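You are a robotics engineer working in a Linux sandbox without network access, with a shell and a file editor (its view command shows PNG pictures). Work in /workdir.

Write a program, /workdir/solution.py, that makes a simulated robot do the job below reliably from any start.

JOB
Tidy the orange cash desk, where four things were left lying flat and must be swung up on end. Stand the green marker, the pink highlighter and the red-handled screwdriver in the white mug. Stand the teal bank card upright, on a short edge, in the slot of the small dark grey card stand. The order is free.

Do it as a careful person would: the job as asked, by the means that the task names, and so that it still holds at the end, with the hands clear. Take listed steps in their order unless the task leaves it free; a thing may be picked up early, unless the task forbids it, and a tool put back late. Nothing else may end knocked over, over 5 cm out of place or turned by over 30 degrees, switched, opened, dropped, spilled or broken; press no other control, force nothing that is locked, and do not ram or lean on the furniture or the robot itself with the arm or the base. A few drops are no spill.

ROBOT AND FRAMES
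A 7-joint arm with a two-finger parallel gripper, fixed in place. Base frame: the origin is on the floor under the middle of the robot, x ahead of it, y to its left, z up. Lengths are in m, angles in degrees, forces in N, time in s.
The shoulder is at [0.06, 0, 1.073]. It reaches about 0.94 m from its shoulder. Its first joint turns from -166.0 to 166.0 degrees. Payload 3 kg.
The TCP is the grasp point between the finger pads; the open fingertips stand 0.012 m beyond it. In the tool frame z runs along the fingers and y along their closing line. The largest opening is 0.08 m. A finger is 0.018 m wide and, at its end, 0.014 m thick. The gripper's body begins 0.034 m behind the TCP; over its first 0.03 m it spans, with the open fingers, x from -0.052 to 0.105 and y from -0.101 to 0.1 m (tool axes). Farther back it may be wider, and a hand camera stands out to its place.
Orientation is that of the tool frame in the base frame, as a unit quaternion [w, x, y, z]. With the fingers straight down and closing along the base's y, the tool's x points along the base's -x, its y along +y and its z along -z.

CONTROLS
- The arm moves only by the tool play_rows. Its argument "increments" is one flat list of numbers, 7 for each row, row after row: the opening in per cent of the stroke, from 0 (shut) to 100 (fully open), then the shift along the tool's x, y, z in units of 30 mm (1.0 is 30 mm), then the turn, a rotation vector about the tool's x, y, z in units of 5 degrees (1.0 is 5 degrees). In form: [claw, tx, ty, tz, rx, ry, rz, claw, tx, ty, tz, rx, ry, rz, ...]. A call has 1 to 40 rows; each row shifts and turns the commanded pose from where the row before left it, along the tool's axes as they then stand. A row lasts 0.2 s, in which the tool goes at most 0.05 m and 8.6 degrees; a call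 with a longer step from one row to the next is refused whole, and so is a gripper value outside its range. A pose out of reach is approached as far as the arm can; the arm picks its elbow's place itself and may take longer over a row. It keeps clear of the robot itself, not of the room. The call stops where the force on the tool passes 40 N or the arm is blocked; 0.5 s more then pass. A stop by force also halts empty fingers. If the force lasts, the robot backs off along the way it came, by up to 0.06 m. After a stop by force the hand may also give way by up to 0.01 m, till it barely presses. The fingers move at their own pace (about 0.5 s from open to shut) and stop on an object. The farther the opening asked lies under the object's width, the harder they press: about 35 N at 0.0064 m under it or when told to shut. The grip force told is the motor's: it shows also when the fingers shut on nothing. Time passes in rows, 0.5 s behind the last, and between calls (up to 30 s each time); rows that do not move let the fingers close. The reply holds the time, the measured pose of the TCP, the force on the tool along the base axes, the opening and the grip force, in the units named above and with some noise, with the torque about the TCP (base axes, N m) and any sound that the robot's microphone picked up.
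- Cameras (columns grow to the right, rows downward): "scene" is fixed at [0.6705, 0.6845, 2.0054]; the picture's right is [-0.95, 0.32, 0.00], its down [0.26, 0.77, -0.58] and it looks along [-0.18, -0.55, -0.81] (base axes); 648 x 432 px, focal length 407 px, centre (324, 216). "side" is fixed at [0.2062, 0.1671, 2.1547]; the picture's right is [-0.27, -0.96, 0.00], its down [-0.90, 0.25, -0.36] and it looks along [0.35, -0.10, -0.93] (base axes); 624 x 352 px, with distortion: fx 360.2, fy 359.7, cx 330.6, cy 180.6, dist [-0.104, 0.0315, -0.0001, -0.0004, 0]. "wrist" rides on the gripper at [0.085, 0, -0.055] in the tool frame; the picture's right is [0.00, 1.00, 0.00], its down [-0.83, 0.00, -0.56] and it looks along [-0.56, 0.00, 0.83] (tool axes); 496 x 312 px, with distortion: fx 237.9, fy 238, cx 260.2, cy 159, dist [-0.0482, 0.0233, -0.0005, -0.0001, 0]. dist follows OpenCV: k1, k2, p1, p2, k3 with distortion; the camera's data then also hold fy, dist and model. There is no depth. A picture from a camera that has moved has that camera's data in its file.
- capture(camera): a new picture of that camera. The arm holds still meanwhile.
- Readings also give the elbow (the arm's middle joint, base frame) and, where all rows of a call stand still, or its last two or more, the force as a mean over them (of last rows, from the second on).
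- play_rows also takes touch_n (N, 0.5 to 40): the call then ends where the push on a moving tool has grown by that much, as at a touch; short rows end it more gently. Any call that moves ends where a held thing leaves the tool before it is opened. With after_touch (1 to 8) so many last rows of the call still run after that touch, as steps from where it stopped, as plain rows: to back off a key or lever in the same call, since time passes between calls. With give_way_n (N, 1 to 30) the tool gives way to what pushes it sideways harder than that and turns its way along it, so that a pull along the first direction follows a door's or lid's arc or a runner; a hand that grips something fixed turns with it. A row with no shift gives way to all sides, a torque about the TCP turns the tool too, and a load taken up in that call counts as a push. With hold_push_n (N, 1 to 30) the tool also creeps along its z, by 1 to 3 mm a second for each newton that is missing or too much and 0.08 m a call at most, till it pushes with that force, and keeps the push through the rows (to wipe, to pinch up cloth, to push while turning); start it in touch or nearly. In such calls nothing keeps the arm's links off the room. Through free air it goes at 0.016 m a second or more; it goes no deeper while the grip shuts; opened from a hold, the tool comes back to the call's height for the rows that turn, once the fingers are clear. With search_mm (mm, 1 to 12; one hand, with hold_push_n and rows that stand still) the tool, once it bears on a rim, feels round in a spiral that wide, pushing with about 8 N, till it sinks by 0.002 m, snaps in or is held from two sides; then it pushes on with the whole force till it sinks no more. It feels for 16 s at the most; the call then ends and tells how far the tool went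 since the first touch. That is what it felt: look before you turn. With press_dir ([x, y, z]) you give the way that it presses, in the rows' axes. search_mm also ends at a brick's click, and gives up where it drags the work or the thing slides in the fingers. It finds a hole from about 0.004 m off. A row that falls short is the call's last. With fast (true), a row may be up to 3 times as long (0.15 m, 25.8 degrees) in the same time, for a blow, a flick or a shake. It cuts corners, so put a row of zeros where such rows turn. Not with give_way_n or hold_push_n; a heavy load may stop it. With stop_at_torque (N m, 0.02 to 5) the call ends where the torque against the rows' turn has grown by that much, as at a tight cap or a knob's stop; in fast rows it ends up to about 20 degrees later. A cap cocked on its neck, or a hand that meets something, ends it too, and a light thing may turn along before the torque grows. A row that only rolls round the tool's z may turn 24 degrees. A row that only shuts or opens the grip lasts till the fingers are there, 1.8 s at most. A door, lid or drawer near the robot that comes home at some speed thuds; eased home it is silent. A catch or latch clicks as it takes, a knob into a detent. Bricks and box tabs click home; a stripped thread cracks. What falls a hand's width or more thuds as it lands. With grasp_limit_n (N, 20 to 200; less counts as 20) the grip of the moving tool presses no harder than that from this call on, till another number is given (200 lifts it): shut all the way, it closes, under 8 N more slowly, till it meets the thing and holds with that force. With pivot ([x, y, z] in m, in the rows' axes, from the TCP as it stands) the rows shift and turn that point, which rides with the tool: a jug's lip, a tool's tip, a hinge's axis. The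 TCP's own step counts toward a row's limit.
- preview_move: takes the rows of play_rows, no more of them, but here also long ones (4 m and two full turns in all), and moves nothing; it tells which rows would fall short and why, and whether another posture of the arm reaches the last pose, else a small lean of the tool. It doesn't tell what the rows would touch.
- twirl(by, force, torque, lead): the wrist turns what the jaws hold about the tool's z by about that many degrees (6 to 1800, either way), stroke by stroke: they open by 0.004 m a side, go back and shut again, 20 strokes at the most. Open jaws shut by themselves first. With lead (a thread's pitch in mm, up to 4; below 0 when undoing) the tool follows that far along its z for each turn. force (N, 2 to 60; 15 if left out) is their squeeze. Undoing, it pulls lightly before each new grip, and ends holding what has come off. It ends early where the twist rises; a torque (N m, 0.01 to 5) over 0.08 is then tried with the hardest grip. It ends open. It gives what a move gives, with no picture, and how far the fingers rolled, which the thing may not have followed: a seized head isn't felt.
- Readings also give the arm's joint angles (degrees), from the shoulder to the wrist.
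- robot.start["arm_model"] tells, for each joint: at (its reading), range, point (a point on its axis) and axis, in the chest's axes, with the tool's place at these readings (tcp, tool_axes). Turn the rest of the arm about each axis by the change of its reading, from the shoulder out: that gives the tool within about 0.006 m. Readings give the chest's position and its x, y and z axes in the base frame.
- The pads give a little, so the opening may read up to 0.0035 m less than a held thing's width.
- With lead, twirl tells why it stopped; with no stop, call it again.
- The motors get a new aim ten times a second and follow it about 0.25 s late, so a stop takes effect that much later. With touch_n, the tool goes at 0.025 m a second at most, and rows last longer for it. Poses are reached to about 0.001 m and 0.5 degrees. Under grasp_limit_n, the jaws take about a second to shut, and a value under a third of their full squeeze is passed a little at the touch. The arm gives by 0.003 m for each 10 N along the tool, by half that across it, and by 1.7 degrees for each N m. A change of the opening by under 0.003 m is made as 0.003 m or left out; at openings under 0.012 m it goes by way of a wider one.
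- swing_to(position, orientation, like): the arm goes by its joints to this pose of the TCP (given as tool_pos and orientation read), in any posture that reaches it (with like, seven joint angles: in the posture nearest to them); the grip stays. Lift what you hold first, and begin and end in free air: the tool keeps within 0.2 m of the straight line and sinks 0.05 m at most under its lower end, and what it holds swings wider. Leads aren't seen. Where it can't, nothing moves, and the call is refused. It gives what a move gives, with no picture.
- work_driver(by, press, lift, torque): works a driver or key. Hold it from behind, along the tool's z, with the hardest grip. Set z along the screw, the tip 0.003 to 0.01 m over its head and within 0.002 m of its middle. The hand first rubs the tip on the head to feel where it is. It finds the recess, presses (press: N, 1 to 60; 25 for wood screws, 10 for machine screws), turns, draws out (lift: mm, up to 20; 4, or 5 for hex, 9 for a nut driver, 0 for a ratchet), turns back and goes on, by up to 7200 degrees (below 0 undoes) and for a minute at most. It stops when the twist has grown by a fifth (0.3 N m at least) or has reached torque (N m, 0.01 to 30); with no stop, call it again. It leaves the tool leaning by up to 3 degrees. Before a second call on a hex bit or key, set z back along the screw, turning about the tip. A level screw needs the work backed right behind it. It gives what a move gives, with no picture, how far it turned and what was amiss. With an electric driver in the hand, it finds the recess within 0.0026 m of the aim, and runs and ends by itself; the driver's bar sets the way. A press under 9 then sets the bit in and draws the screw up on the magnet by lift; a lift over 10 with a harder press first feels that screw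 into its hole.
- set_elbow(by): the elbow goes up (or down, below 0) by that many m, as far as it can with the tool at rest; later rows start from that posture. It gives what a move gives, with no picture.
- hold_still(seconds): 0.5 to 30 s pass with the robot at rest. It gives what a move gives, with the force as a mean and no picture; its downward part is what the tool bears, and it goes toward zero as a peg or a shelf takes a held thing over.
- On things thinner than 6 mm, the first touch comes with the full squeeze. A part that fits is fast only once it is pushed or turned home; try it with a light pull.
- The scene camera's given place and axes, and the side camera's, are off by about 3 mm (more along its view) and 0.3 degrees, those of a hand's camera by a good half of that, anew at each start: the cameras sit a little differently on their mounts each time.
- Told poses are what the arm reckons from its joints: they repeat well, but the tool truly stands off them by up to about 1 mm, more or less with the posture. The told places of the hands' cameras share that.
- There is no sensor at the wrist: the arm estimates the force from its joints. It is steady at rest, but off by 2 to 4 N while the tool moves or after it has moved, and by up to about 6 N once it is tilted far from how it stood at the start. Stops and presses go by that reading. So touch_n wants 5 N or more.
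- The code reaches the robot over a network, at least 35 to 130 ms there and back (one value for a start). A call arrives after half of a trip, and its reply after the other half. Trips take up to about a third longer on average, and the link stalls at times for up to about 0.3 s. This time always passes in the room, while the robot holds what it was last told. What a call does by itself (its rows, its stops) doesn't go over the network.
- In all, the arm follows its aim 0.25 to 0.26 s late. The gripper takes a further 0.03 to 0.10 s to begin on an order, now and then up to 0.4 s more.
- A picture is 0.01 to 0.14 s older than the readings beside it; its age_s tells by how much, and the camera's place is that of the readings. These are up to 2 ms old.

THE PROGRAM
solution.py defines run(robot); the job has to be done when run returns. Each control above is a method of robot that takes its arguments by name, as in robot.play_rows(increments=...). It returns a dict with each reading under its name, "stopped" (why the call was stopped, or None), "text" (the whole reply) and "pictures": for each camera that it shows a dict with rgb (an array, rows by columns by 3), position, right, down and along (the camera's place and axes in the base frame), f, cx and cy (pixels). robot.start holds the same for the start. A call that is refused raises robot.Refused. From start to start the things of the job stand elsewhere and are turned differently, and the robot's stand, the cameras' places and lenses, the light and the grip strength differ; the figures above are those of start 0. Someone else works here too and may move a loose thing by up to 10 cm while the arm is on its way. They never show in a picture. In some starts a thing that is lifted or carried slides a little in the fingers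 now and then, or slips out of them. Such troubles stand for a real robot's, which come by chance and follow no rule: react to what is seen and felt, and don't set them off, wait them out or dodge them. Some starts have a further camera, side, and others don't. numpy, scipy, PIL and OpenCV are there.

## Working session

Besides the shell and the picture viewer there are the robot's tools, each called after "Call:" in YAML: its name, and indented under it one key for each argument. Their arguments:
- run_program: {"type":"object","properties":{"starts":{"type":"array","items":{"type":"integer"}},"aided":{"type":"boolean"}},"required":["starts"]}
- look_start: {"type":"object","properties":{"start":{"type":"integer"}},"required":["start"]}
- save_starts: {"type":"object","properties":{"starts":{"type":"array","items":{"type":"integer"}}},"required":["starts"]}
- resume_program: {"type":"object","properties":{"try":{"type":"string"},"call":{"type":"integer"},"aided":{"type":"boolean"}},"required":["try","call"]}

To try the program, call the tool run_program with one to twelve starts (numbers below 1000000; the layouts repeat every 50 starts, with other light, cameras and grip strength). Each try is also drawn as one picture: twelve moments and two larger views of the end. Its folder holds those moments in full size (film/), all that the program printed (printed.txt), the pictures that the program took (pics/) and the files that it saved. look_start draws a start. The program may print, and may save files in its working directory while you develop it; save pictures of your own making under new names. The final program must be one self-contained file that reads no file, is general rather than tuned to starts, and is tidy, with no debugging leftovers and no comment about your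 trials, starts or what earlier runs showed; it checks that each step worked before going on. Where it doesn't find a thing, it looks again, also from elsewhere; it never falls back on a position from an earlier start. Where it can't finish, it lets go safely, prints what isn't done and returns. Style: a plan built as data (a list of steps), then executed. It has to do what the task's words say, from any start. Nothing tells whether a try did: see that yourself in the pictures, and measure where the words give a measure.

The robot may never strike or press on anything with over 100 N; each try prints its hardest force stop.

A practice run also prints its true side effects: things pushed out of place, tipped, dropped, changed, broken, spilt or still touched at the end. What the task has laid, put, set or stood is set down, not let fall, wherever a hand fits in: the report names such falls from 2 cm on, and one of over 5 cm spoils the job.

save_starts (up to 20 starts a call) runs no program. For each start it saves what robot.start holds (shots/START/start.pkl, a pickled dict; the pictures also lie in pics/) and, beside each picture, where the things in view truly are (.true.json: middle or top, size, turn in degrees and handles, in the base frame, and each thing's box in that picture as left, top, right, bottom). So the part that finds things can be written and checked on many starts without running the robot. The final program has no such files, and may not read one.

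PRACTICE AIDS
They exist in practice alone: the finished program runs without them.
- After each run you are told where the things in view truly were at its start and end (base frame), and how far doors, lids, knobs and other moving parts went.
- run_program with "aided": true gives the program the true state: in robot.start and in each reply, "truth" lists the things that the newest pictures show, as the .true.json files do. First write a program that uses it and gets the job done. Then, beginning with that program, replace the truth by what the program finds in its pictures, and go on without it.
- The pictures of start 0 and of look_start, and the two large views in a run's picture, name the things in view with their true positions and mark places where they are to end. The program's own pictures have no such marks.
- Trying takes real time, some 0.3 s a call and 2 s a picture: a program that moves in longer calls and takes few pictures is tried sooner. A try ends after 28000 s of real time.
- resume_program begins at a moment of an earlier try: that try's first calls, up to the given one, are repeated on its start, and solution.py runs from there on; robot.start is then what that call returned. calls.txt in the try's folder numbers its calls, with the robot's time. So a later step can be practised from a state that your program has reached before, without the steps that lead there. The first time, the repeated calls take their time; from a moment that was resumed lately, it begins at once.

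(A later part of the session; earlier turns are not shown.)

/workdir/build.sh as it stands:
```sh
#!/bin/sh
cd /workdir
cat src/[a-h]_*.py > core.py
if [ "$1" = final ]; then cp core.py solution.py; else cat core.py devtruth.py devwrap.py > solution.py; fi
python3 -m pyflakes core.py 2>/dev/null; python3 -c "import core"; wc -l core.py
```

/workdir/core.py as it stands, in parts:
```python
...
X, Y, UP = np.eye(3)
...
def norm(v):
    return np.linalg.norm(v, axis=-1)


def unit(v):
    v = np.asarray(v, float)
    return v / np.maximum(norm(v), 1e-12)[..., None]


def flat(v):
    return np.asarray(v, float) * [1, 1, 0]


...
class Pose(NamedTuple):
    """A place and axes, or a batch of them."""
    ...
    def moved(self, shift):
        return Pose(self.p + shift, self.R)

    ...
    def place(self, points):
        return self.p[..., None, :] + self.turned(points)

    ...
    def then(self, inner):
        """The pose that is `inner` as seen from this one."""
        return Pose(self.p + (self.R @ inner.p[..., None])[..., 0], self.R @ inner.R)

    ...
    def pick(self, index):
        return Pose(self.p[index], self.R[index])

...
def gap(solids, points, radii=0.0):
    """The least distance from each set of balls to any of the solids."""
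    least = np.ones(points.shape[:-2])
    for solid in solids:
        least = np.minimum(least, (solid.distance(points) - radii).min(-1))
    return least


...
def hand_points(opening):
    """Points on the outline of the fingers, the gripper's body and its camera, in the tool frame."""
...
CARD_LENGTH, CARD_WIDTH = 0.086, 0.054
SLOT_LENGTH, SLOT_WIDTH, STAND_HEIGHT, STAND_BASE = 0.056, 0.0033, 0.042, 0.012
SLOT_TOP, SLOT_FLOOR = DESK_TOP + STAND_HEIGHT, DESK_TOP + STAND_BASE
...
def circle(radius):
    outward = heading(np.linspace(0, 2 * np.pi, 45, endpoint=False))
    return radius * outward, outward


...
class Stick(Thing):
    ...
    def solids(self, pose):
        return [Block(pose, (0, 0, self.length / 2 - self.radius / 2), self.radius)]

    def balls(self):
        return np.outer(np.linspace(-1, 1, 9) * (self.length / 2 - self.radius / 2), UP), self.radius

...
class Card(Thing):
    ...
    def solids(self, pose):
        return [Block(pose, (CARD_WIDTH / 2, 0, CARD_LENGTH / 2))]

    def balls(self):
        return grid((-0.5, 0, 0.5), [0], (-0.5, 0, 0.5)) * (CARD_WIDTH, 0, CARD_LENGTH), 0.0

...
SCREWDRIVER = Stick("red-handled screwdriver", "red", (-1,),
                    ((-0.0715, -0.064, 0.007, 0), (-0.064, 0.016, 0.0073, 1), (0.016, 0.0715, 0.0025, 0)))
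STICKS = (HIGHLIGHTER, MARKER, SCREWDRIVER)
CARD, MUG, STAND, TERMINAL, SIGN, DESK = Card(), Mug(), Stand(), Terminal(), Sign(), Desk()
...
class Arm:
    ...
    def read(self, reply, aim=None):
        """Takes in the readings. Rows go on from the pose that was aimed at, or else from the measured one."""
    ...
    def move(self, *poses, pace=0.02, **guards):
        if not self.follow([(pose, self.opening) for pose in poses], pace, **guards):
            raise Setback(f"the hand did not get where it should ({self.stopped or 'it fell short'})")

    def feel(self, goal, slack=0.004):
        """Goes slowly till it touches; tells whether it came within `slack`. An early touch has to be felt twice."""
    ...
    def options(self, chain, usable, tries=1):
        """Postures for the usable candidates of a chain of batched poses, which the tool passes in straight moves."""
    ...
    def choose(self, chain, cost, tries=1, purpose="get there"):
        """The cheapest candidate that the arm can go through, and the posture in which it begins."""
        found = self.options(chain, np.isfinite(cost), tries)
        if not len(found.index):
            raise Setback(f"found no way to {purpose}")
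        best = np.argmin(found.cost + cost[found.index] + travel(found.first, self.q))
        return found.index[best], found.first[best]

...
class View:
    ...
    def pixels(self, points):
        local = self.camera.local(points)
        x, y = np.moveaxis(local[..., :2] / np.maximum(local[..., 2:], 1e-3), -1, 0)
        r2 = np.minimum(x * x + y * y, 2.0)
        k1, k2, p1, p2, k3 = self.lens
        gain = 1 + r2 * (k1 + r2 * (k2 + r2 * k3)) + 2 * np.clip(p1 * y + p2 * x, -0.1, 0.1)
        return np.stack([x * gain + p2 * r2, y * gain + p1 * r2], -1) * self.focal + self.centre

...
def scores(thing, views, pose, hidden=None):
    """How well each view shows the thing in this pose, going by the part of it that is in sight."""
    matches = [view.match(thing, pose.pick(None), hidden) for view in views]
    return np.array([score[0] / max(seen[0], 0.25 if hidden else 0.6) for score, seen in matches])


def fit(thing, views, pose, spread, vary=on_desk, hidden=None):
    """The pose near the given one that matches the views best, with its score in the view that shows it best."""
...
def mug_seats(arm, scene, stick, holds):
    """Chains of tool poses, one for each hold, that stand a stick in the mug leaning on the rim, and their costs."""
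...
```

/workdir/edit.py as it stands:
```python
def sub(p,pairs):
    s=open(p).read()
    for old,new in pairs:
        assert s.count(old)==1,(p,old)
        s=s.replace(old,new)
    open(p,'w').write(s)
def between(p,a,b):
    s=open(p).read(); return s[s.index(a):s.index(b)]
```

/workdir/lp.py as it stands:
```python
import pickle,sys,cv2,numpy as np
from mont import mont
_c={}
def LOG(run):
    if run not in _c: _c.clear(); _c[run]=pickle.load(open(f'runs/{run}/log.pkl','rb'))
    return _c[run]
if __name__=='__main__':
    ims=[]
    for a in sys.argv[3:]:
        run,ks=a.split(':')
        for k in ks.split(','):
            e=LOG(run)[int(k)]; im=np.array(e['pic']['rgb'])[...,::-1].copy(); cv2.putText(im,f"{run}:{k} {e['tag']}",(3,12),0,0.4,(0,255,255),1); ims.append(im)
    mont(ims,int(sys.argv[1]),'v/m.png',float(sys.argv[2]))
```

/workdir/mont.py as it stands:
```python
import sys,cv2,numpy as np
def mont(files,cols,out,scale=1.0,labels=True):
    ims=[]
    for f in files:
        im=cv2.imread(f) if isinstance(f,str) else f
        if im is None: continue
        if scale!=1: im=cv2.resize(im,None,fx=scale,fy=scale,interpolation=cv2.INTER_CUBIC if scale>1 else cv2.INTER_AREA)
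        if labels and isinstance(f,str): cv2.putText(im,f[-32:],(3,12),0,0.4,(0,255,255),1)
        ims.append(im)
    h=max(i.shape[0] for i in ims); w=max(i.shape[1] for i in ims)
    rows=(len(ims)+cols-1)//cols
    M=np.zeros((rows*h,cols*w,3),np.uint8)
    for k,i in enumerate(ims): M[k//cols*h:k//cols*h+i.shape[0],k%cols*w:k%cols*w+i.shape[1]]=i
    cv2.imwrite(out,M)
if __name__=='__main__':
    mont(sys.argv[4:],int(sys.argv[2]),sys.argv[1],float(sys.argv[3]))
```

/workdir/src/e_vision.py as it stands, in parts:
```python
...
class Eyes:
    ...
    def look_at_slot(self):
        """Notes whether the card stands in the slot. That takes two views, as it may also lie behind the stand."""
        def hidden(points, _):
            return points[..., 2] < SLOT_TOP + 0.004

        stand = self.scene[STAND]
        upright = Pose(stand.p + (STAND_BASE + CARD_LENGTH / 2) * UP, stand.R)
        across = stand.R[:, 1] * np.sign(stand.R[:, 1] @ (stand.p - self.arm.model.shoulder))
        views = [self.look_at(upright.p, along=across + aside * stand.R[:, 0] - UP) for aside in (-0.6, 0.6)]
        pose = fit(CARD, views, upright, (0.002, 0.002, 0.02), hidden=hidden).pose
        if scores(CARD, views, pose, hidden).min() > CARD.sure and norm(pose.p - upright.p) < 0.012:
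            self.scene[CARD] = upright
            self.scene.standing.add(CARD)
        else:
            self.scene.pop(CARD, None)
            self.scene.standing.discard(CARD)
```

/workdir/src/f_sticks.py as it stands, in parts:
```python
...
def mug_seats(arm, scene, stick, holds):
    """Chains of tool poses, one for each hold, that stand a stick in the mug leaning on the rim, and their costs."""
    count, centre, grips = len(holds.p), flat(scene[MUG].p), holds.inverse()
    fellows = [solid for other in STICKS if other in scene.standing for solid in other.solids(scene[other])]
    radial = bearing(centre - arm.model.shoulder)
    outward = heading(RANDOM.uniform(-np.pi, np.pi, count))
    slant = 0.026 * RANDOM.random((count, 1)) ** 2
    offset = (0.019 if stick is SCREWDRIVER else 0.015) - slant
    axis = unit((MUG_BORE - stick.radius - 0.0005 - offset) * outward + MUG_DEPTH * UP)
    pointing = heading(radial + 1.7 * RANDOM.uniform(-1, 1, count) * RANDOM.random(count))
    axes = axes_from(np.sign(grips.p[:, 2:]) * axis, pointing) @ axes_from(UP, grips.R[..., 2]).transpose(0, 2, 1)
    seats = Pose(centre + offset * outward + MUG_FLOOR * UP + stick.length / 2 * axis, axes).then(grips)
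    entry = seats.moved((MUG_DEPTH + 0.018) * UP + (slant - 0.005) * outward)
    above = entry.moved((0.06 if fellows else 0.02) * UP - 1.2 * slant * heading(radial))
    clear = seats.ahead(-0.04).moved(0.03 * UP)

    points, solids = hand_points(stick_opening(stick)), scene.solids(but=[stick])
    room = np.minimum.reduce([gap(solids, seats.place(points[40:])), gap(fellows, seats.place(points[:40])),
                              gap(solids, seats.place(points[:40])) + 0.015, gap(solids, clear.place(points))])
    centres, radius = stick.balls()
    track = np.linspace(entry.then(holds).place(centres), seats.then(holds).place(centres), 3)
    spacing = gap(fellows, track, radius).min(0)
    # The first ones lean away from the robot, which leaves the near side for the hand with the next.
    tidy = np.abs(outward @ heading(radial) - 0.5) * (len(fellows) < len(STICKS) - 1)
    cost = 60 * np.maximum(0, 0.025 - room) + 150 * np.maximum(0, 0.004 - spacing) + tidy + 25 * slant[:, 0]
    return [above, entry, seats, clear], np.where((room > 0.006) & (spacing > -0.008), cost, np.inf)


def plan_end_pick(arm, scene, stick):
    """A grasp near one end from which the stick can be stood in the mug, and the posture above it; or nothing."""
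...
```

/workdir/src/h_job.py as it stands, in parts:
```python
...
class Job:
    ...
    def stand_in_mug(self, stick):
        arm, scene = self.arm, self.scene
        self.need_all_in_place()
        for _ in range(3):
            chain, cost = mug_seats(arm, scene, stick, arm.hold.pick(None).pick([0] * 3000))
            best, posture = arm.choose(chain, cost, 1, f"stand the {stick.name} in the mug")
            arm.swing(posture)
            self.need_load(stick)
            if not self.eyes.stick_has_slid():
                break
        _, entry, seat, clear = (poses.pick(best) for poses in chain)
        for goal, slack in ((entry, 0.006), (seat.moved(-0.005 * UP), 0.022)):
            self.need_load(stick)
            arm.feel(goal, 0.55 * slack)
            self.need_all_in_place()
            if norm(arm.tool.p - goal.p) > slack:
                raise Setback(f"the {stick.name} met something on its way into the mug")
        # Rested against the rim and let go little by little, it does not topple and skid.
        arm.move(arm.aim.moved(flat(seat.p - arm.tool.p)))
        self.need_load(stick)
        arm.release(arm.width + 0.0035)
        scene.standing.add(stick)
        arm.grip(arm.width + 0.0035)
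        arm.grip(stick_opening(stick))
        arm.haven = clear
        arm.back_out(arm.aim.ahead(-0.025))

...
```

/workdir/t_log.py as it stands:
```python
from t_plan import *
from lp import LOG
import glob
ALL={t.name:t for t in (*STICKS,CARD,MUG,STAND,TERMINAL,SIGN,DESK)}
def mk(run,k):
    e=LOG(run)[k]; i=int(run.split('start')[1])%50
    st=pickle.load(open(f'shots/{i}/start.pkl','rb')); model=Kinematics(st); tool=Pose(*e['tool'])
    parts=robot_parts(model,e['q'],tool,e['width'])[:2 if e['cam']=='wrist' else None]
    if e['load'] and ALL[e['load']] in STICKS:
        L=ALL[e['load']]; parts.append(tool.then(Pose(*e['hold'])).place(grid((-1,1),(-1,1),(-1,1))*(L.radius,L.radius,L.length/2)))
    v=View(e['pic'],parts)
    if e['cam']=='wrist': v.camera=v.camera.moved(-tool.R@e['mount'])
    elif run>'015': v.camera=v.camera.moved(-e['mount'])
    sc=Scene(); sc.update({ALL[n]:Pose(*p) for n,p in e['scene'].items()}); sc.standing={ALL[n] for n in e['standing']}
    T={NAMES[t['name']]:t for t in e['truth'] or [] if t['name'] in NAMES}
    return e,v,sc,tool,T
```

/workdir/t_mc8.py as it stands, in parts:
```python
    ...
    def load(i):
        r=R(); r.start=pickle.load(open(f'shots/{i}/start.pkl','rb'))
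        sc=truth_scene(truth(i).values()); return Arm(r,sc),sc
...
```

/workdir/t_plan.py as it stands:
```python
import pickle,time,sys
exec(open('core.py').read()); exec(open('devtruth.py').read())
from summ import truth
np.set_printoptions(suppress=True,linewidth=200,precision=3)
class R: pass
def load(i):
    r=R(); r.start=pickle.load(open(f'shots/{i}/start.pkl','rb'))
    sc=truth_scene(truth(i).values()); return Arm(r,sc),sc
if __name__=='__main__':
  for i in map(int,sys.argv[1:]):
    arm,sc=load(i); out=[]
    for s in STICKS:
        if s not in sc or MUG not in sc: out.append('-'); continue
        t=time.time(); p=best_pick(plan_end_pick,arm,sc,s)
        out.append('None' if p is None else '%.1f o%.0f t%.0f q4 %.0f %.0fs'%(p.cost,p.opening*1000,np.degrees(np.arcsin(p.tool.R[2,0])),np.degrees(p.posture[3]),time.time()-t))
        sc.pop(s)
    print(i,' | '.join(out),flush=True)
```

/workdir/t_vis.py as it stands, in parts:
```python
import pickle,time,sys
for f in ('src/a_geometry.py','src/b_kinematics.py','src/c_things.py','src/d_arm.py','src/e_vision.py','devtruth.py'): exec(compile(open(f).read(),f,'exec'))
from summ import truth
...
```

```bash
cd /workdir && cat > t_x.py <<'E'
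from t_log import *
import os
def hidden(points,_): return points[...,2]<SLOT_TOP+0.004
for run in sorted(os.listdir('runs')):
    if run[:3] not in('043','046') or not os.path.exists(f'runs/{run}/log.pkl'): continue
    L=LOG(run); ks=[k for k,e in enumerate(L) if e['cam']=='wrist' and 'check_slot' in e['tag']]
    for a,b in zip(ks[::2],ks[1::2]):
        e,v,sc,tool,T=mk(run,a); views=[v,mk(run,b)[1]]; stand=sc[STAND]
        upright = Pose(stand.p + (STAND_BASE + CARD_LENGTH / 2) * UP, stand.R)
        pose = fit(CARD, views, upright, (0.002, 0.002, 0.02), hidden=hidden).pose
        print(run,a,scores(CARD, views, pose, hidden).round(2),round(norm(pose.p-upright.p)*1000,1),[round(abs(unit(upright.p-v.camera.p)@stand.R[:,1]),2) for v in views])
E
python3 t_x.py; python3 lp.py 2 1.3 046_start115:112,113
```

```text
043_start50 190 [0.77 0.81] 4.5 [np.float64(0.72), np.float64(0.64)]
043_start77 95 [0.81 0.8 ] 1.9 [np.float64(0.65), np.float64(0.67)]
043_start81 142 [0.82 0.78] 1.3 [np.float64(0.71), np.float64(0.74)]
043_start82 86 [0.73 0.71] 4.8 [np.float64(0.65), np.float64(0.58)]
043_start83 85 [0.75 0.79] 1.4 [np.float64(0.73), np.float64(0.65)]
043_start84 81 [0.67 0.83] 4.7 [np.float64(0.63), np.float64(0.6)]
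043_start85 141 [0.8 0.7] 2.6 [np.float64(0.53), np.float64(0.47)]
043_start86 98 [0.54 0.78] 3.8 [np.float64(0.47), np.float64(0.63)]
043_start87 92 [0.58 0.66] 6.7 [np.float64(0.55), np.float64(0.66)]
043_start88 90 [0.82 0.71] 2.0 [np.float64(0.63), np.float64(0.7)]
043_start89 81 [0.69 0.68] 6.7 [np.float64(0.69), np.float64(0.66)]
046_start101 149 [0.85 0.74] 2.9 [np.float64(0.67), np.float64(0.78)]
046_start103 83 [0.77 0.8 ] 2.4 [np.float64(0.55), np.float64(0.55)]
046_start105 91 [0.7  0.69] 6.7 [np.float64(0.67), np.float64(0.7)]
046_start107 89 [0.73 0.8 ] 1.1 [np.float64(0.69), np.float64(0.66)]
046_start109 133 [0.74 0.77] 5.1 [np.float64(0.64), np.float64(0.65)]
046_start111 81 [0.85 0.47] 0.5 [np.float64(0.66), np.float64(0.36)]
046_start113 94 [0.66 0.68] 6.5 [np.float64(0.59), np.float64(0.65)]
046_start115 112 [0.3  0.75] 5.8 [np.float64(0.41), np.float64(0.75)]
046_start115 119 [0.7 0.7] 4.2 [np.float64(0.65), np.float64(0.67)]
046_start117 81 [0.77 0.75] 0.5 [np.float64(0.5), np.float64(0.66)]
046_start119 83 [0.72 0.83] 0.6 [np.float64(0.69), np.float64(0.65)]
```

View /workdir/v/m.png

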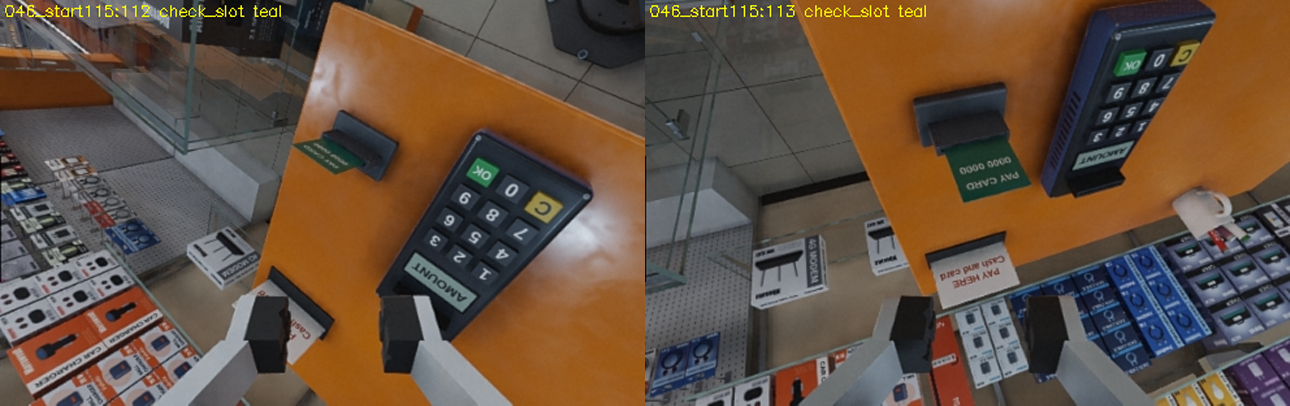

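```bash
cd /workdir && cat t_hand2.py; python3 - <<'E'
from lp import LOG
import numpy as np, cv2
from t_log import *
L=LOG('046_start119')
ims=[]
for k in range(54,60):
    e=L[k]; print(k,e['cam'],e['tag'],np.round(e['hold'][0],4))
    if k>=56:
        _,v,sc,tool,T=mk('046_start119',k)
        c=v.pixels(tool.then(Pose(*e['hold'])).p[None])[0]; x,y=int(c[0])-40,int(c[1])-40
        im=cv2.resize(np.array(e['pic']['rgb'])[max(y,0):y+80,max(x,0):x+80,::-1],None,fx=7,fy=7,interpolation=cv2.INTER_CUBIC)
        for h,col in((L[54]['hold'],(0,255,0)),(L[59]['hold'],(255,0,0))):
            for p in v.pixels(tool.then(Pose(*h)).place(np.outer([-.0715,-.064,.016,.0715],UP))): cv2.circle(im,tuple(((p-(x,y)+.5)*7).astype(int).tolist()),3,col,-1)
        ims.append(im)
cv2.imwrite('v/m.png',np.hstack(ims[:2]))
E
```

```text
from t_log import *
import os
tiles=[]
for run in sorted(os.listdir('runs')):
    if run[:3] not in sys.argv[1:] and run not in sys.argv[1:]: continue
    L=LOG(run)
    for k,e in enumerate(L):
        if e['cam']!='wrist' or not e['load'] or ALL[e['load']] not in STICKS or 'stand_in' not in e['tag']: continue
        s=ALL[e['load']]; keep=e['load']; e['load']=None; _,v,sc,tool,T=mk(run,k); e['load']=keep
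        im=np.ascontiguousarray(e['pic']['rgb'][...,::-1]).copy()
        for p in v.pixels(tool.then(Pose(*e['hold'])).place(s.balls()[0])): cv2.circle(im,tuple(p.round().astype(int).tolist()),2,(255,0,0),-1)
        im=im[0:312,180:340].copy(); cv2.putText(im,run[9:]+':%d'%k,(2,12),0,0.45,(0,0,0),1); tiles.append(im)
n=10
while len(tiles)%n: tiles.append(0*tiles[0])
cv2.imwrite('v/m.png',np.vstack([np.hstack(tiles[i:i+n]) for i in range(0,len(tiles),n)]))
54 scene stand_in_mug red [-0.045  0.     0.007]
55 side stand_in_mug red [-0.045  0.     0.007]
56 scene stand_in_mug red [-0.045  0.     0.007]
57 side stand_in_mug red [-0.045  0.     0.007]
58 scene stand_in_mug red [-0.055  0.     0.005]
59 side stand_in_mug red [-0.055  0.     0.005]
```

View /workdir/v/m.png

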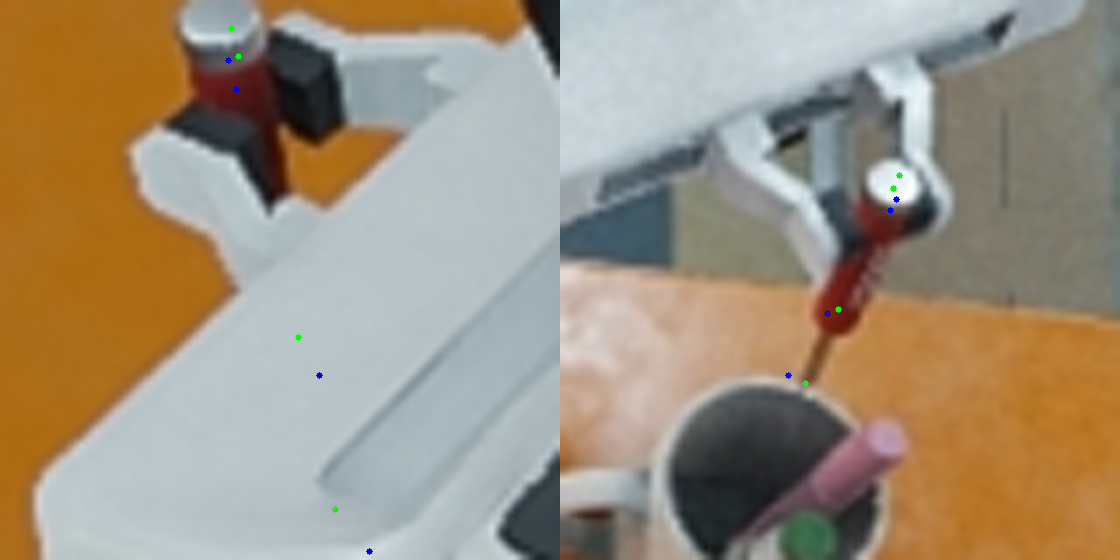

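```bash
cd /workdir && head -20 t_plan.py; python3 - <<'E'
from edit import *
sub('src/h_job.py',[('''(seat.moved(-0.005 * UP), 0.022)):''','''(seat.moved(-0.014 * UP), 0.031)):'''),
('arm.feel(goal, 0.55 * slack)','arm.feel(goal, 2 / 3 * slack)'),
('arm.move(arm.aim.moved(flat(seat.p - arm.tool.p)))','arm.feel(arm.aim.moved(flat(seat.p - arm.tool.p)))')])
sub('src/f_sticks.py',[('''    cost = 60 * np.maximum(0, 0.025 - room) + 150 * np.maximum(0, 0.004 - spacing) + tidy + 25 * slant[:, 0]
''','''    cost = 60 * np.maximum(0, 0.025 - room) + 150 * np.maximum(0, 0.004 - spacing) + tidy + 25 * slant[:, 0]
    if stick is SCREWDRIVER:
        # On its point it rolls easily along the rim, unless it leans toward the hand that lets it go.
        cost += 2.5 * (1 + (unit(flat(seats.R[..., 2])) * outward).sum(1))
''')])
sub('src/e_vision.py',[('along=across + aside * stand.R[:, 0] - UP) for aside in (-0.6, 0.6)]','along=across + aside * stand.R[:, 0] - 0.7 * UP) for aside in (-0.5, 0.5)]'),
('hidden).min() > CARD.sure and','hidden).min() > 0.8 * CARD.sure and')])
E
./build.sh; awk 'length>120' src/*.py
```

```text
import pickle,time,sys
exec(open('core.py').read()); exec(open('devtruth.py').read())
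from summ import truth
np.set_printoptions(suppress=True,linewidth=200,precision=3)
class R: pass
def load(i):
    r=R(); r.start=pickle.load(open(f'shots/{i}/start.pkl','rb'))
    sc=truth_scene(truth(i).values()); return Arm(r,sc),sc
if __name__=='__main__':
  for i in map(int,sys.argv[1:]):
    arm,sc=load(i); out=[]
    for s in STICKS:
        if s not in sc or MUG not in sc: out.append('-'); continue
        t=time.time(); p=best_pick(plan_end_pick,arm,sc,s)
        out.append('None' if p is None else '%.1f o%.0f t%.0f q4 %.0f %.0fs'%(p.cost,p.opening*1000,np.degrees(np.arcsin(p.tool.R[2,0])),np.degrees(p.posture[3]),time.time()-t))
        sc.pop(s)
    print(i,' | '.join(out),flush=True)
1903 core.py
```

```bash
cd /workdir && cat > t_x.py <<'E'
from t_log import *
import os
for run in sorted(os.listdir('runs')):
    if run[:3] not in('041','043','046') or not os.path.exists(f'runs/{run}/log.pkl'): continue
    L=LOG(run); ks=[k for k,e in enumerate(L) if e['load']==SCREWDRIVER.name and 'stand_in' in e['tag']]
    if not ks: continue
    e,v,sc,tool,T=mk(run,ks[-7]); arm,_=load(int(run.split('start')[1])%50); arm.scene=sc; arm.q=e['q']; arm.load=SCREWDRIVER; arm.hold=Pose(*e['hold'])
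    chain,cost=mug_seats(arm,sc,SCREWDRIVER,arm.hold.pick(None).pick([0]*3000))
    b,q=arm.choose(chain,cost,1); seat=chain[2].pick(b); s=seat.then(arm.hold); o=unit(flat(-s.R[:,2]))
    fellows=[x for other in STICKS if other in sc.standing for x in other.solids(sc[other])]
    print(run,'z.o %.2f'%(unit(flat(seat.R[:,2]))@o),'lean %.0f'%np.degrees(np.arccos(-s.R[2,2])),'cost %.1f'%cost[b],'spacing %.3f'%gap(fellows,s.place(SCREWDRIVER.balls()[0]),SCREWDRIVER.radius),'room %.3f'%gap(fellows,seat.place(hand_points(0.0266))))
E
python3 t_x.py
```

```text
041_start69 z.o -0.90 lean 6 cost 0.8 spacing 0.011 room 0.018
041_start70 z.o -0.98 lean 5 cost 1.4 spacing 0.010 room 0.011Traceback (most recent call last):
  File "/workdir/t_x.py", line 7, in <module>
    e,v,sc,tool,T=mk(run,ks[-7]); arm,_=load(int(run.split('start')[1])%50); arm.scene=sc; arm.q=e['q']; arm.load=SCREWDRIVER; arm.hold=Pose(*e['hold'])
                         ~~^^^^
IndexError: list index out of range
```

```bash
cd /workdir && sed -i 's/if not ks: continue/if len(ks)<7: continue/' t_x.py && python3 t_x.py
```

```text
041_start69 z.o -0.90 lean 6 cost 0.8 spacing 0.011 room 0.018
041_start70 z.o -0.98 lean 5 cost 1.4 spacing 0.010 room 0.011
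041_start74 z.o -0.99 lean 6 cost 0.3 spacing 0.010 room 0.021
041_start75 z.o -0.86 lean 6 cost 2.4 spacing -0.003 room 0.008
041_start76 z.o -0.96 lean 5 cost 1.0 spacing 0.010 room 0.009
041_start77 z.o -1.00 lean 5 cost 0.1 spacing 0.012 room 0.023
041_start78 z.o -0.99 lean 5 cost 0.3 spacing 0.008 room 0.020
041_start79 z.o -0.89 lean 7 cost 0.6 spacing 0.005 room 0.021
041_start80 z.o -1.00 lean 6 cost 0.6 spacing 0.004 room 0.016
043_start50 z.o -1.00 lean 6 cost 0.8 spacing 0.015 room 0.013
043_start77 z.o -0.99 lean 6 cost 0.3 spacing 0.009 room 0.020
043_start81 z.o -0.99 lean 5 cost 0.1 spacing 0.010 room 0.024
043_start82 z.o -1.00 lean 6 cost 0.4 spacing 0.007 room 0.019Traceback (most recent call last):
  File "/workdir/t_x.py", line 9, in <module>
    b,q=arm.choose(chain,cost,1); seat=chain[2].pick(b); s=seat.then(arm.hold); o=unit(flat(-s.R[:,2]))
        ~~~~~~~~~~^^^^^^^^^^^^^^
  File "<string>", line 686, in choose
t_plan.Setback: found no way to get there
```

```bash
cd /workdir && python3 - <<'E'
s=open('t_x.py').read()
s=s.replace("    b,q=arm.choose(chain,cost,1); seat","    n=len(arm.options(chain,np.isfinite(cost)).index); print(np.isfinite(cost).sum(),n,end=' ')\n    try: b,q=arm.choose(chain,cost,1)\n    except Setback: print(run,'none'); continue\n    seat").replace("('041','043','046')","('043','046')")
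open('t_x.py','w').write(s)
E
python3 t_x.py
```

```text
830 193 043_start50 z.o -1.00 lean 6 cost 0.6 spacing 0.015 room 0.015
913 280 043_start77 z.o -1.00 lean 5 cost 0.2 spacing 0.008 room 0.021
809 313 043_start81 z.o -1.00 lean 6 cost 0.3 spacing 0.009 room 0.020
1006 276 043_start82 z.o -1.00 lean 5 cost 0.4 spacing 0.008 room 0.019
17 1 043_start83 z.o -0.37 lean 6 cost 2.8 spacing 0.004 room 0.008
1046 290 043_start84 z.o -0.99 lean 6 cost 0.6 spacing 0.004 room 0.016
630 149 043_start85 z.o -1.00 lean 7 cost 0.4 spacing 0.004 room 0.020
1198 313 043_start86 z.o -0.97 lean 5 cost 0.1 spacing 0.017 room 0.030
784 184 043_start87 z.o -1.00 lean 7 cost 0.5 spacing 0.008 room 0.018
1165 394 043_start88 z.o -0.99 lean 5 cost 0.3 spacing 0.010 room 0.020
90 6 043_start89 z.o -0.75 lean 9 cost 3.0 spacing -0.001 room 0.008
164 43 046_start101 z.o -1.00 lean 6 cost 1.3 spacing 0.004 room 0.009
371 43 046_start103 z.o -0.83 lean 7 cost 1.6 spacing 0.006 room 0.007
842 264 046_start105 z.o -0.99 lean 6 cost 0.6 spacing 0.012 room 0.015
930 244 046_start107 z.o -0.99 lean 6 cost 0.4 spacing 0.011 room 0.019
377 116 046_start109 z.o -1.00 lean 6 cost 0.8 spacing 0.005 room 0.012
1043 278 046_start111 z.o -1.00 lean 6 cost 0.7 spacing 0.010 room 0.014
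1158 356 046_start113 z.o -0.97 lean 5 cost 0.3 spacing 0.011 room 0.021
463 189 046_start115 z.o -0.97 lean 7 cost 0.7 spacing 0.004 room 0.016
1072 252 046_start117 z.o -1.00 lean 6 cost 0.3 spacing 0.009 room 0.019
814 308 046_start119 z.o -1.00 lean 6 cost 0.2 spacing 0.014 room 0.023
```

```bash
cd /workdir && awk '$2>365 && $2<386' runs/046_start109/calls.txt | tr '\n' ';'; echo; grep -B4 -A2 "force" runs/041_start79/out.txt | cut -c1-220; python3 - <<'E'
from t_log import *
L=LOG('046_start109')
for k in range(96,104):
    e=L[k]; print(k,e['cam'],e['tool'][0],e['tool'][1][:,2],np.degrees(e['q']).round())
E
```

```text
247 366.9 s swing_to;248 367.0 s capture;249 371.3 s swing_to;250 371.3 s capture;251 371.5 s capture;252 374.4 s play_rows;253 374.5 s capture;254 376.9 s play_rows;255 378.2 s play_rows;256 380.4 s play_rows;257 381.8 s play_rows;258 383.6 s play_rows;259 385.2 s swing_to;260 385.3 s capture;
    found card stand [ 0.123 -0.372  0.   ] err [0 1 0]
247s cpu49 p68 slide_over_edge teal
    found teal bank card [0.057 0.118 0.   ] err [0 1 0]
    scoop [0.014 0.108] [ 0. 36.] -1.0
    [stop] play_rows stopped in row 4: the force on the tool passed its limit at 40 N (the readings are from af [0.385, 0.3357, 1.1247] [-0.7, -1.2, 1.6] 269.9
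    found teal bank card [0.055 0.118 0.   ] err [0 1 0]
    found teal bank card [0.015 0.11  0.   ] err [-2  1  0]
96 side [0.037 0.509 1.184] [-0.087 -0.119 -0.989] [  62.   -6.   27.  107.    7.   86. -146.]
97 wrist [0.037 0.509 1.151] [-0.086 -0.12  -0.989] [  62.   -6.   27.  111.    8.   81. -147.]
98 wrist [0.052 0.539 1.296] [ 0.041 -0.202 -0.979] [ 72.   9.  23.  72.  -5. 111. -63.]
99 wrist [-0.051  0.638  1.272] [-0.494 -0.145 -0.857] [ 90.  26.   0.  56.  31. 106.  35.]
100 scene [-0.133  0.631  1.184] [-0.168 -0.185 -0.968] [ 74.  33.  46.  64. -10.  97.  67.]
101 side [-0.133  0.631  1.184] [-0.168 -0.185 -0.968] [ 74.  33.  46.  64. -10.  97.  67.]
102 wrist [-0.133  0.63   1.151] [-0.17  -0.186 -0.968] [71. 32. 46. 71. -9. 92. 67.]
103 wrist [-0.088  0.618  1.341] [-0.368  0.017 -0.929] [68. 23. 43. 56.  5. 99. 99.]
```

```bash
cd /workdir && cat > solution.py <<'E'
def run(robot):
    c=0.014/0.08*100; z0=robot.start['tool_pos'][2]
    def P(tag,rows,**k):
        try: r=robot.play_rows(increments=[x for d in rows for x in (c,0,0,d/0.03,0,0,0)],**k)
        except robot.Refused as e: print(tag,'refused',e); return robot.start
        if tag: print(tag,r['time_s'],r['tool_pos'],r['wrist_force'],r['stopped'])
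        return r
    def back(extra=0):
        r=P('',[-0.003]); P('',[(r['tool_pos'][2]-z0-extra)/0.968])
    print(z0,robot.start['wrist_force'])
    for extra in (0,0.001,-0.001,-0.002,0):
        P('A',[0]*4,hold_push_n=5); P(' A2',[0]*2,hold_push_n=5); P(' A3',[0]*4,hold_push_n=5); back(extra)
    for t in (10,15,20,30):
        P('A touch %d'%t,[0]*4,hold_push_n=5,touch_n=t); back()
    for t in (10,15,20,30):
        P('B',[0.001]*12,touch_n=5.5); P(' B2 %d'%t,[0]*3,hold_push_n=5,touch_n=t); back()
    for t in (5.5,10):
        r=P('C',[0.003]*4,touch_n=t); back()
    print(r['text'])
E
```

```text
(no output)
```

Call:
resume_program:
  try: "046_start109"
  call: 254
  aided: true

```text
start 109: the program ran to its end; ended at 440 s after 59 calls; force stops 0; side effects: none; picture: runs/047_start109/film.png
truly, at the start (base frame, m): marker pen middle [0.142, 0.607, 1.119], turned -115.0 degrees; mug middle [0.246, 0.813, 1.157], turned -60.0 degrees; highlighter middle [0.457, 0.58, 1.118], turned 69.0 degrees; cross screwdriver middle [0.328, 0.462, 1.117], turned -45.0 degrees; bank card middle [0.037, 0.511, 1.11], turned -45.0 degrees; payment card stand first well top [0.428, 0.209, 1.122], turned -45.0 degrees; card terminal clear key middle [0.266, 0.296, 1.153], slid to -0.0 (shut 0.0, open 0.003); card terminal seven key middle [0.284, 0.314, 1.153], slid to -0.0 (shut 0.0, open 0.003); card terminal zero key middle [0.284, 0.277, 1.153], slid to -0.0 (shut 0.0, open 0.003); card terminal four key middle [0.303, 0.332, 1.153], slid to -0.0 (shut 0.0, open 0.003); card terminal eight key middle [0.303, 0.296, 1.153], slid to -0.0 (shut 0.0, open 0.003); card terminal enter key middle [0.303, 0.259, 1.153], slid to -0.0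 (shut 0.0, open 0.003)
truly, at the end (base frame, m): marker pen middle [0.258, 0.815, 1.185], turned -48.0 degrees; mug middle [0.246, 0.813, 1.157], turned -60.0 degrees; highlighter middle [0.22, 0.844, 1.178], turned -49.0 degrees; cross screwdriver middle [0.219, 0.811, 1.187], turned 155.0 degrees; bank card middle [-0.133, 0.622, 1.11], turned -46.0 degrees; payment card stand first well top [0.428, 0.209, 1.122], turned -45.0 degrees; camera box middle [-0.164, 0.476, 0.865], turned 46.0 degrees; receiver box middle [-0.275, 0.366, 0.87], turned 45.0 degrees
truly, parts that move: card terminal clear key slides from 0 (shut) to 3 (open) mm: -0 at the start, -0 to -0 on the way, -0 at the end; card terminal seven key slides from 0 (shut) to 3 (open) mm: -0 at the start, -0 to -0 on the way, -0 at the end; card terminal zero key slides from 0 (shut) to 3 (open) mm: -0 at the start, -0 to -0 on the way, -0 at the end; card terminal four key slides from 0 (shut) to 3 (open) mm: -0 at the start, -0 to -0 on the way, -0 at the end; card terminal eight key slides from 0 (shut) to 3 (open) mm: -0 at the start, -0 to -0 on the way, -0 at the end; card terminal enter key slides from 0 (shut) to 3 (open) mm: -0 at the start, -0 to -0 on the way, -0 at the end; card terminal one key slides from 0 (shut) to 3 (open) mm: -0 at the start, -0 to -0 on the way, -0 at the end; card terminal five key slides from 0 (shut) to 3 (open) mm: -0 at the start, -0 to -0 on the way, -0 at the end
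1334, 0.6287, 1.1251] [-1.5, 0.7, 5.3] None
A 399.6 [-0.1333, 0.6288, 1.125] [-0.5, 0.9, 4.7] None
 A2 400.6 [-0.1333, 0.6288, 1.125] [-0.6, 0.8, 4.7] None
 A3 402.1 [-0.1333, 0.6288, 1.125] [-0.4, 0.8, 4.8] None
A touch 10 405.1 [-0.1334, 0.6289, 1.125] [-0.2, 0.9, 4.9] None
A touch 15 408.0 [-0.1332, 0.629, 1.125] [-1.3, 0.6, 5.3] None
A touch 20 411.0 [-0.1333, 0.6291, 1.125] [-1.8, 1.1, 5.2] None
A touch 30 414.0 [-0.1338, 0.6292, 1.1248] [-0.5, -0.8, 6.0] None
B 417.1 [-0.1337, 0.6297, 1.125] [-1.8, -1.0, 1.5] stopped in row 4: the force on the tool changed by as much as was asked; the commanded pose now lies on the row's line, as far along as the tool got
 B2 10 418.3 [-0.1336, 0.629, 1.125] [-1.8, -1.1, 4.9] None
B 421.8 [-0.1335, 0.629, 1.1252] [-1.1, 0.2, 3.1] stopped in row 6: the force on the tool changed by as much as was asked; the commanded pose now lies on the row's line, as far along as the tool got
 B2 15 422.9 [-0.1335, 0.629, 1.1251] [-1.2, 0.1, 5.1] None
B 426.4 [-0.1336, 0.629, 1.125] [-1.3, -0.2, 2.9] stopped in row 7: the force on the tool changed by as much as was asked; the commanded pose now lies on the row's line, as far along as the tool got
 B2 20 427.6 [-0.1336, 0.629, 1.1249] [-1.4, -0.6, 6.7] None
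B 431.3 [-0.1336, 0.629, 1.1252] [-1.6, -0.9, 2.5] stopped in row 8: the force on the tool changed by as much as was asked; the commanded pose now lies on the row's line, as far along as the tool got
 B2 30 432.5 [-0.1336, 0.629, 1.1251] [-1.5, -1.2, 6.0] None
C 435.3 [-0.1333, 0.629, 1.1252] [-1.3, 0.0, 2.0] stopped in row 3: the force on the tool changed by as much as was asked; the commanded pose now lies on the row's line, as far along as the tool got
C 438.4 [-0.1335, 0.629, 1.1248] [-2.2, 0.2, 2.0] stopped in row 4: the force on the tool changed by as much as was asked; the commanded pose now lies on the row's line, as far along as the tool got
time_s: 438.4
tool_pos: [-0.1335, 0.629, 1.1248]
orientation: [-0.113, -0.401, 0.908, -0.049]
wrist_force: [-2.2, 0.2, 2.0]
moment: [-0.14, -0.26, 0.01]
gripper_width: 0.0138
grasp_force: 0.3
joint angles: [70.7, 30.8, 45.3, 76.3, -8.5, 87.1, 66.0]
elbow: [0.0751, 0.2189, 1.3151]
joints allow a turn about the tool's z of: [60.0, -300.0]
chest position: [-0.0001, -0.0, 1.0731]
chest axes: [[1.0, 0.0, 0.0], [0.0, 1.0, 0.0], [0.0, 0.0, 1.0]]
stopped in row 4: the force on the tool changed by as much as was asked; the commanded pose now lies on the row's line, as far along as the tool got
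```

```bash
cd /workdir && head -14 runs/047_start109/printed.txt | cut -c1-150
```

```text
1.1268 [-0.7, 0.8, 2.4]
A 378.0 [-0.1332, 0.6297, 1.1249] [-0.1, -0.5, 4.8] None
 A2 379.0 [-0.1332, 0.6297, 1.1249] [-0.1, -0.5, 4.9] None
 A3 380.4 [-0.1332, 0.6297, 1.1249] [-0.2, -0.5, 5.0] None
A 383.3 [-0.1334, 0.6296, 1.1249] [-0.3, -0.7, 4.2] None
 A2 384.3 [-0.1333, 0.6288, 1.125] [0.1, -0.3, 6.4] None
 A3 385.7 [-0.1333, 0.6288, 1.125] [-0.1, -1.1, 4.9] None
A 388.8 [-0.1335, 0.6292, 1.125] [-1.3, -0.8, 4.7] None
 A2 389.8 [-0.1335, 0.6293, 1.125] [-1.4, -0.5, 4.5] None
 A3 391.2 [-0.1335, 0.6287, 1.125] [-2.1, 1.4, 5.9] None
A 394.2 [-0.1333, 0.6287, 1.1251] [-1.4, 0.8, 5.4] None
 A2 395.2 [-0.1333, 0.6287, 1.1251] [-1.4, 0.7, 5.3] None
 A3 396.6 [-0.1334, 0.6287, 1.1251] [-1.5, 0.7, 5.3] None
A 399.6 [-0.1333, 0.6288, 1.125] [-0.5, 0.9, 4.7] None
```

```bash
cd /workdir && ./build.sh && rm -f runs/041_start*/log.pkl.tmp; df -h /workdir | tail -1
```

```text
1903 core.py
/dev/vda        252G  5.7G   76G   7% /
```

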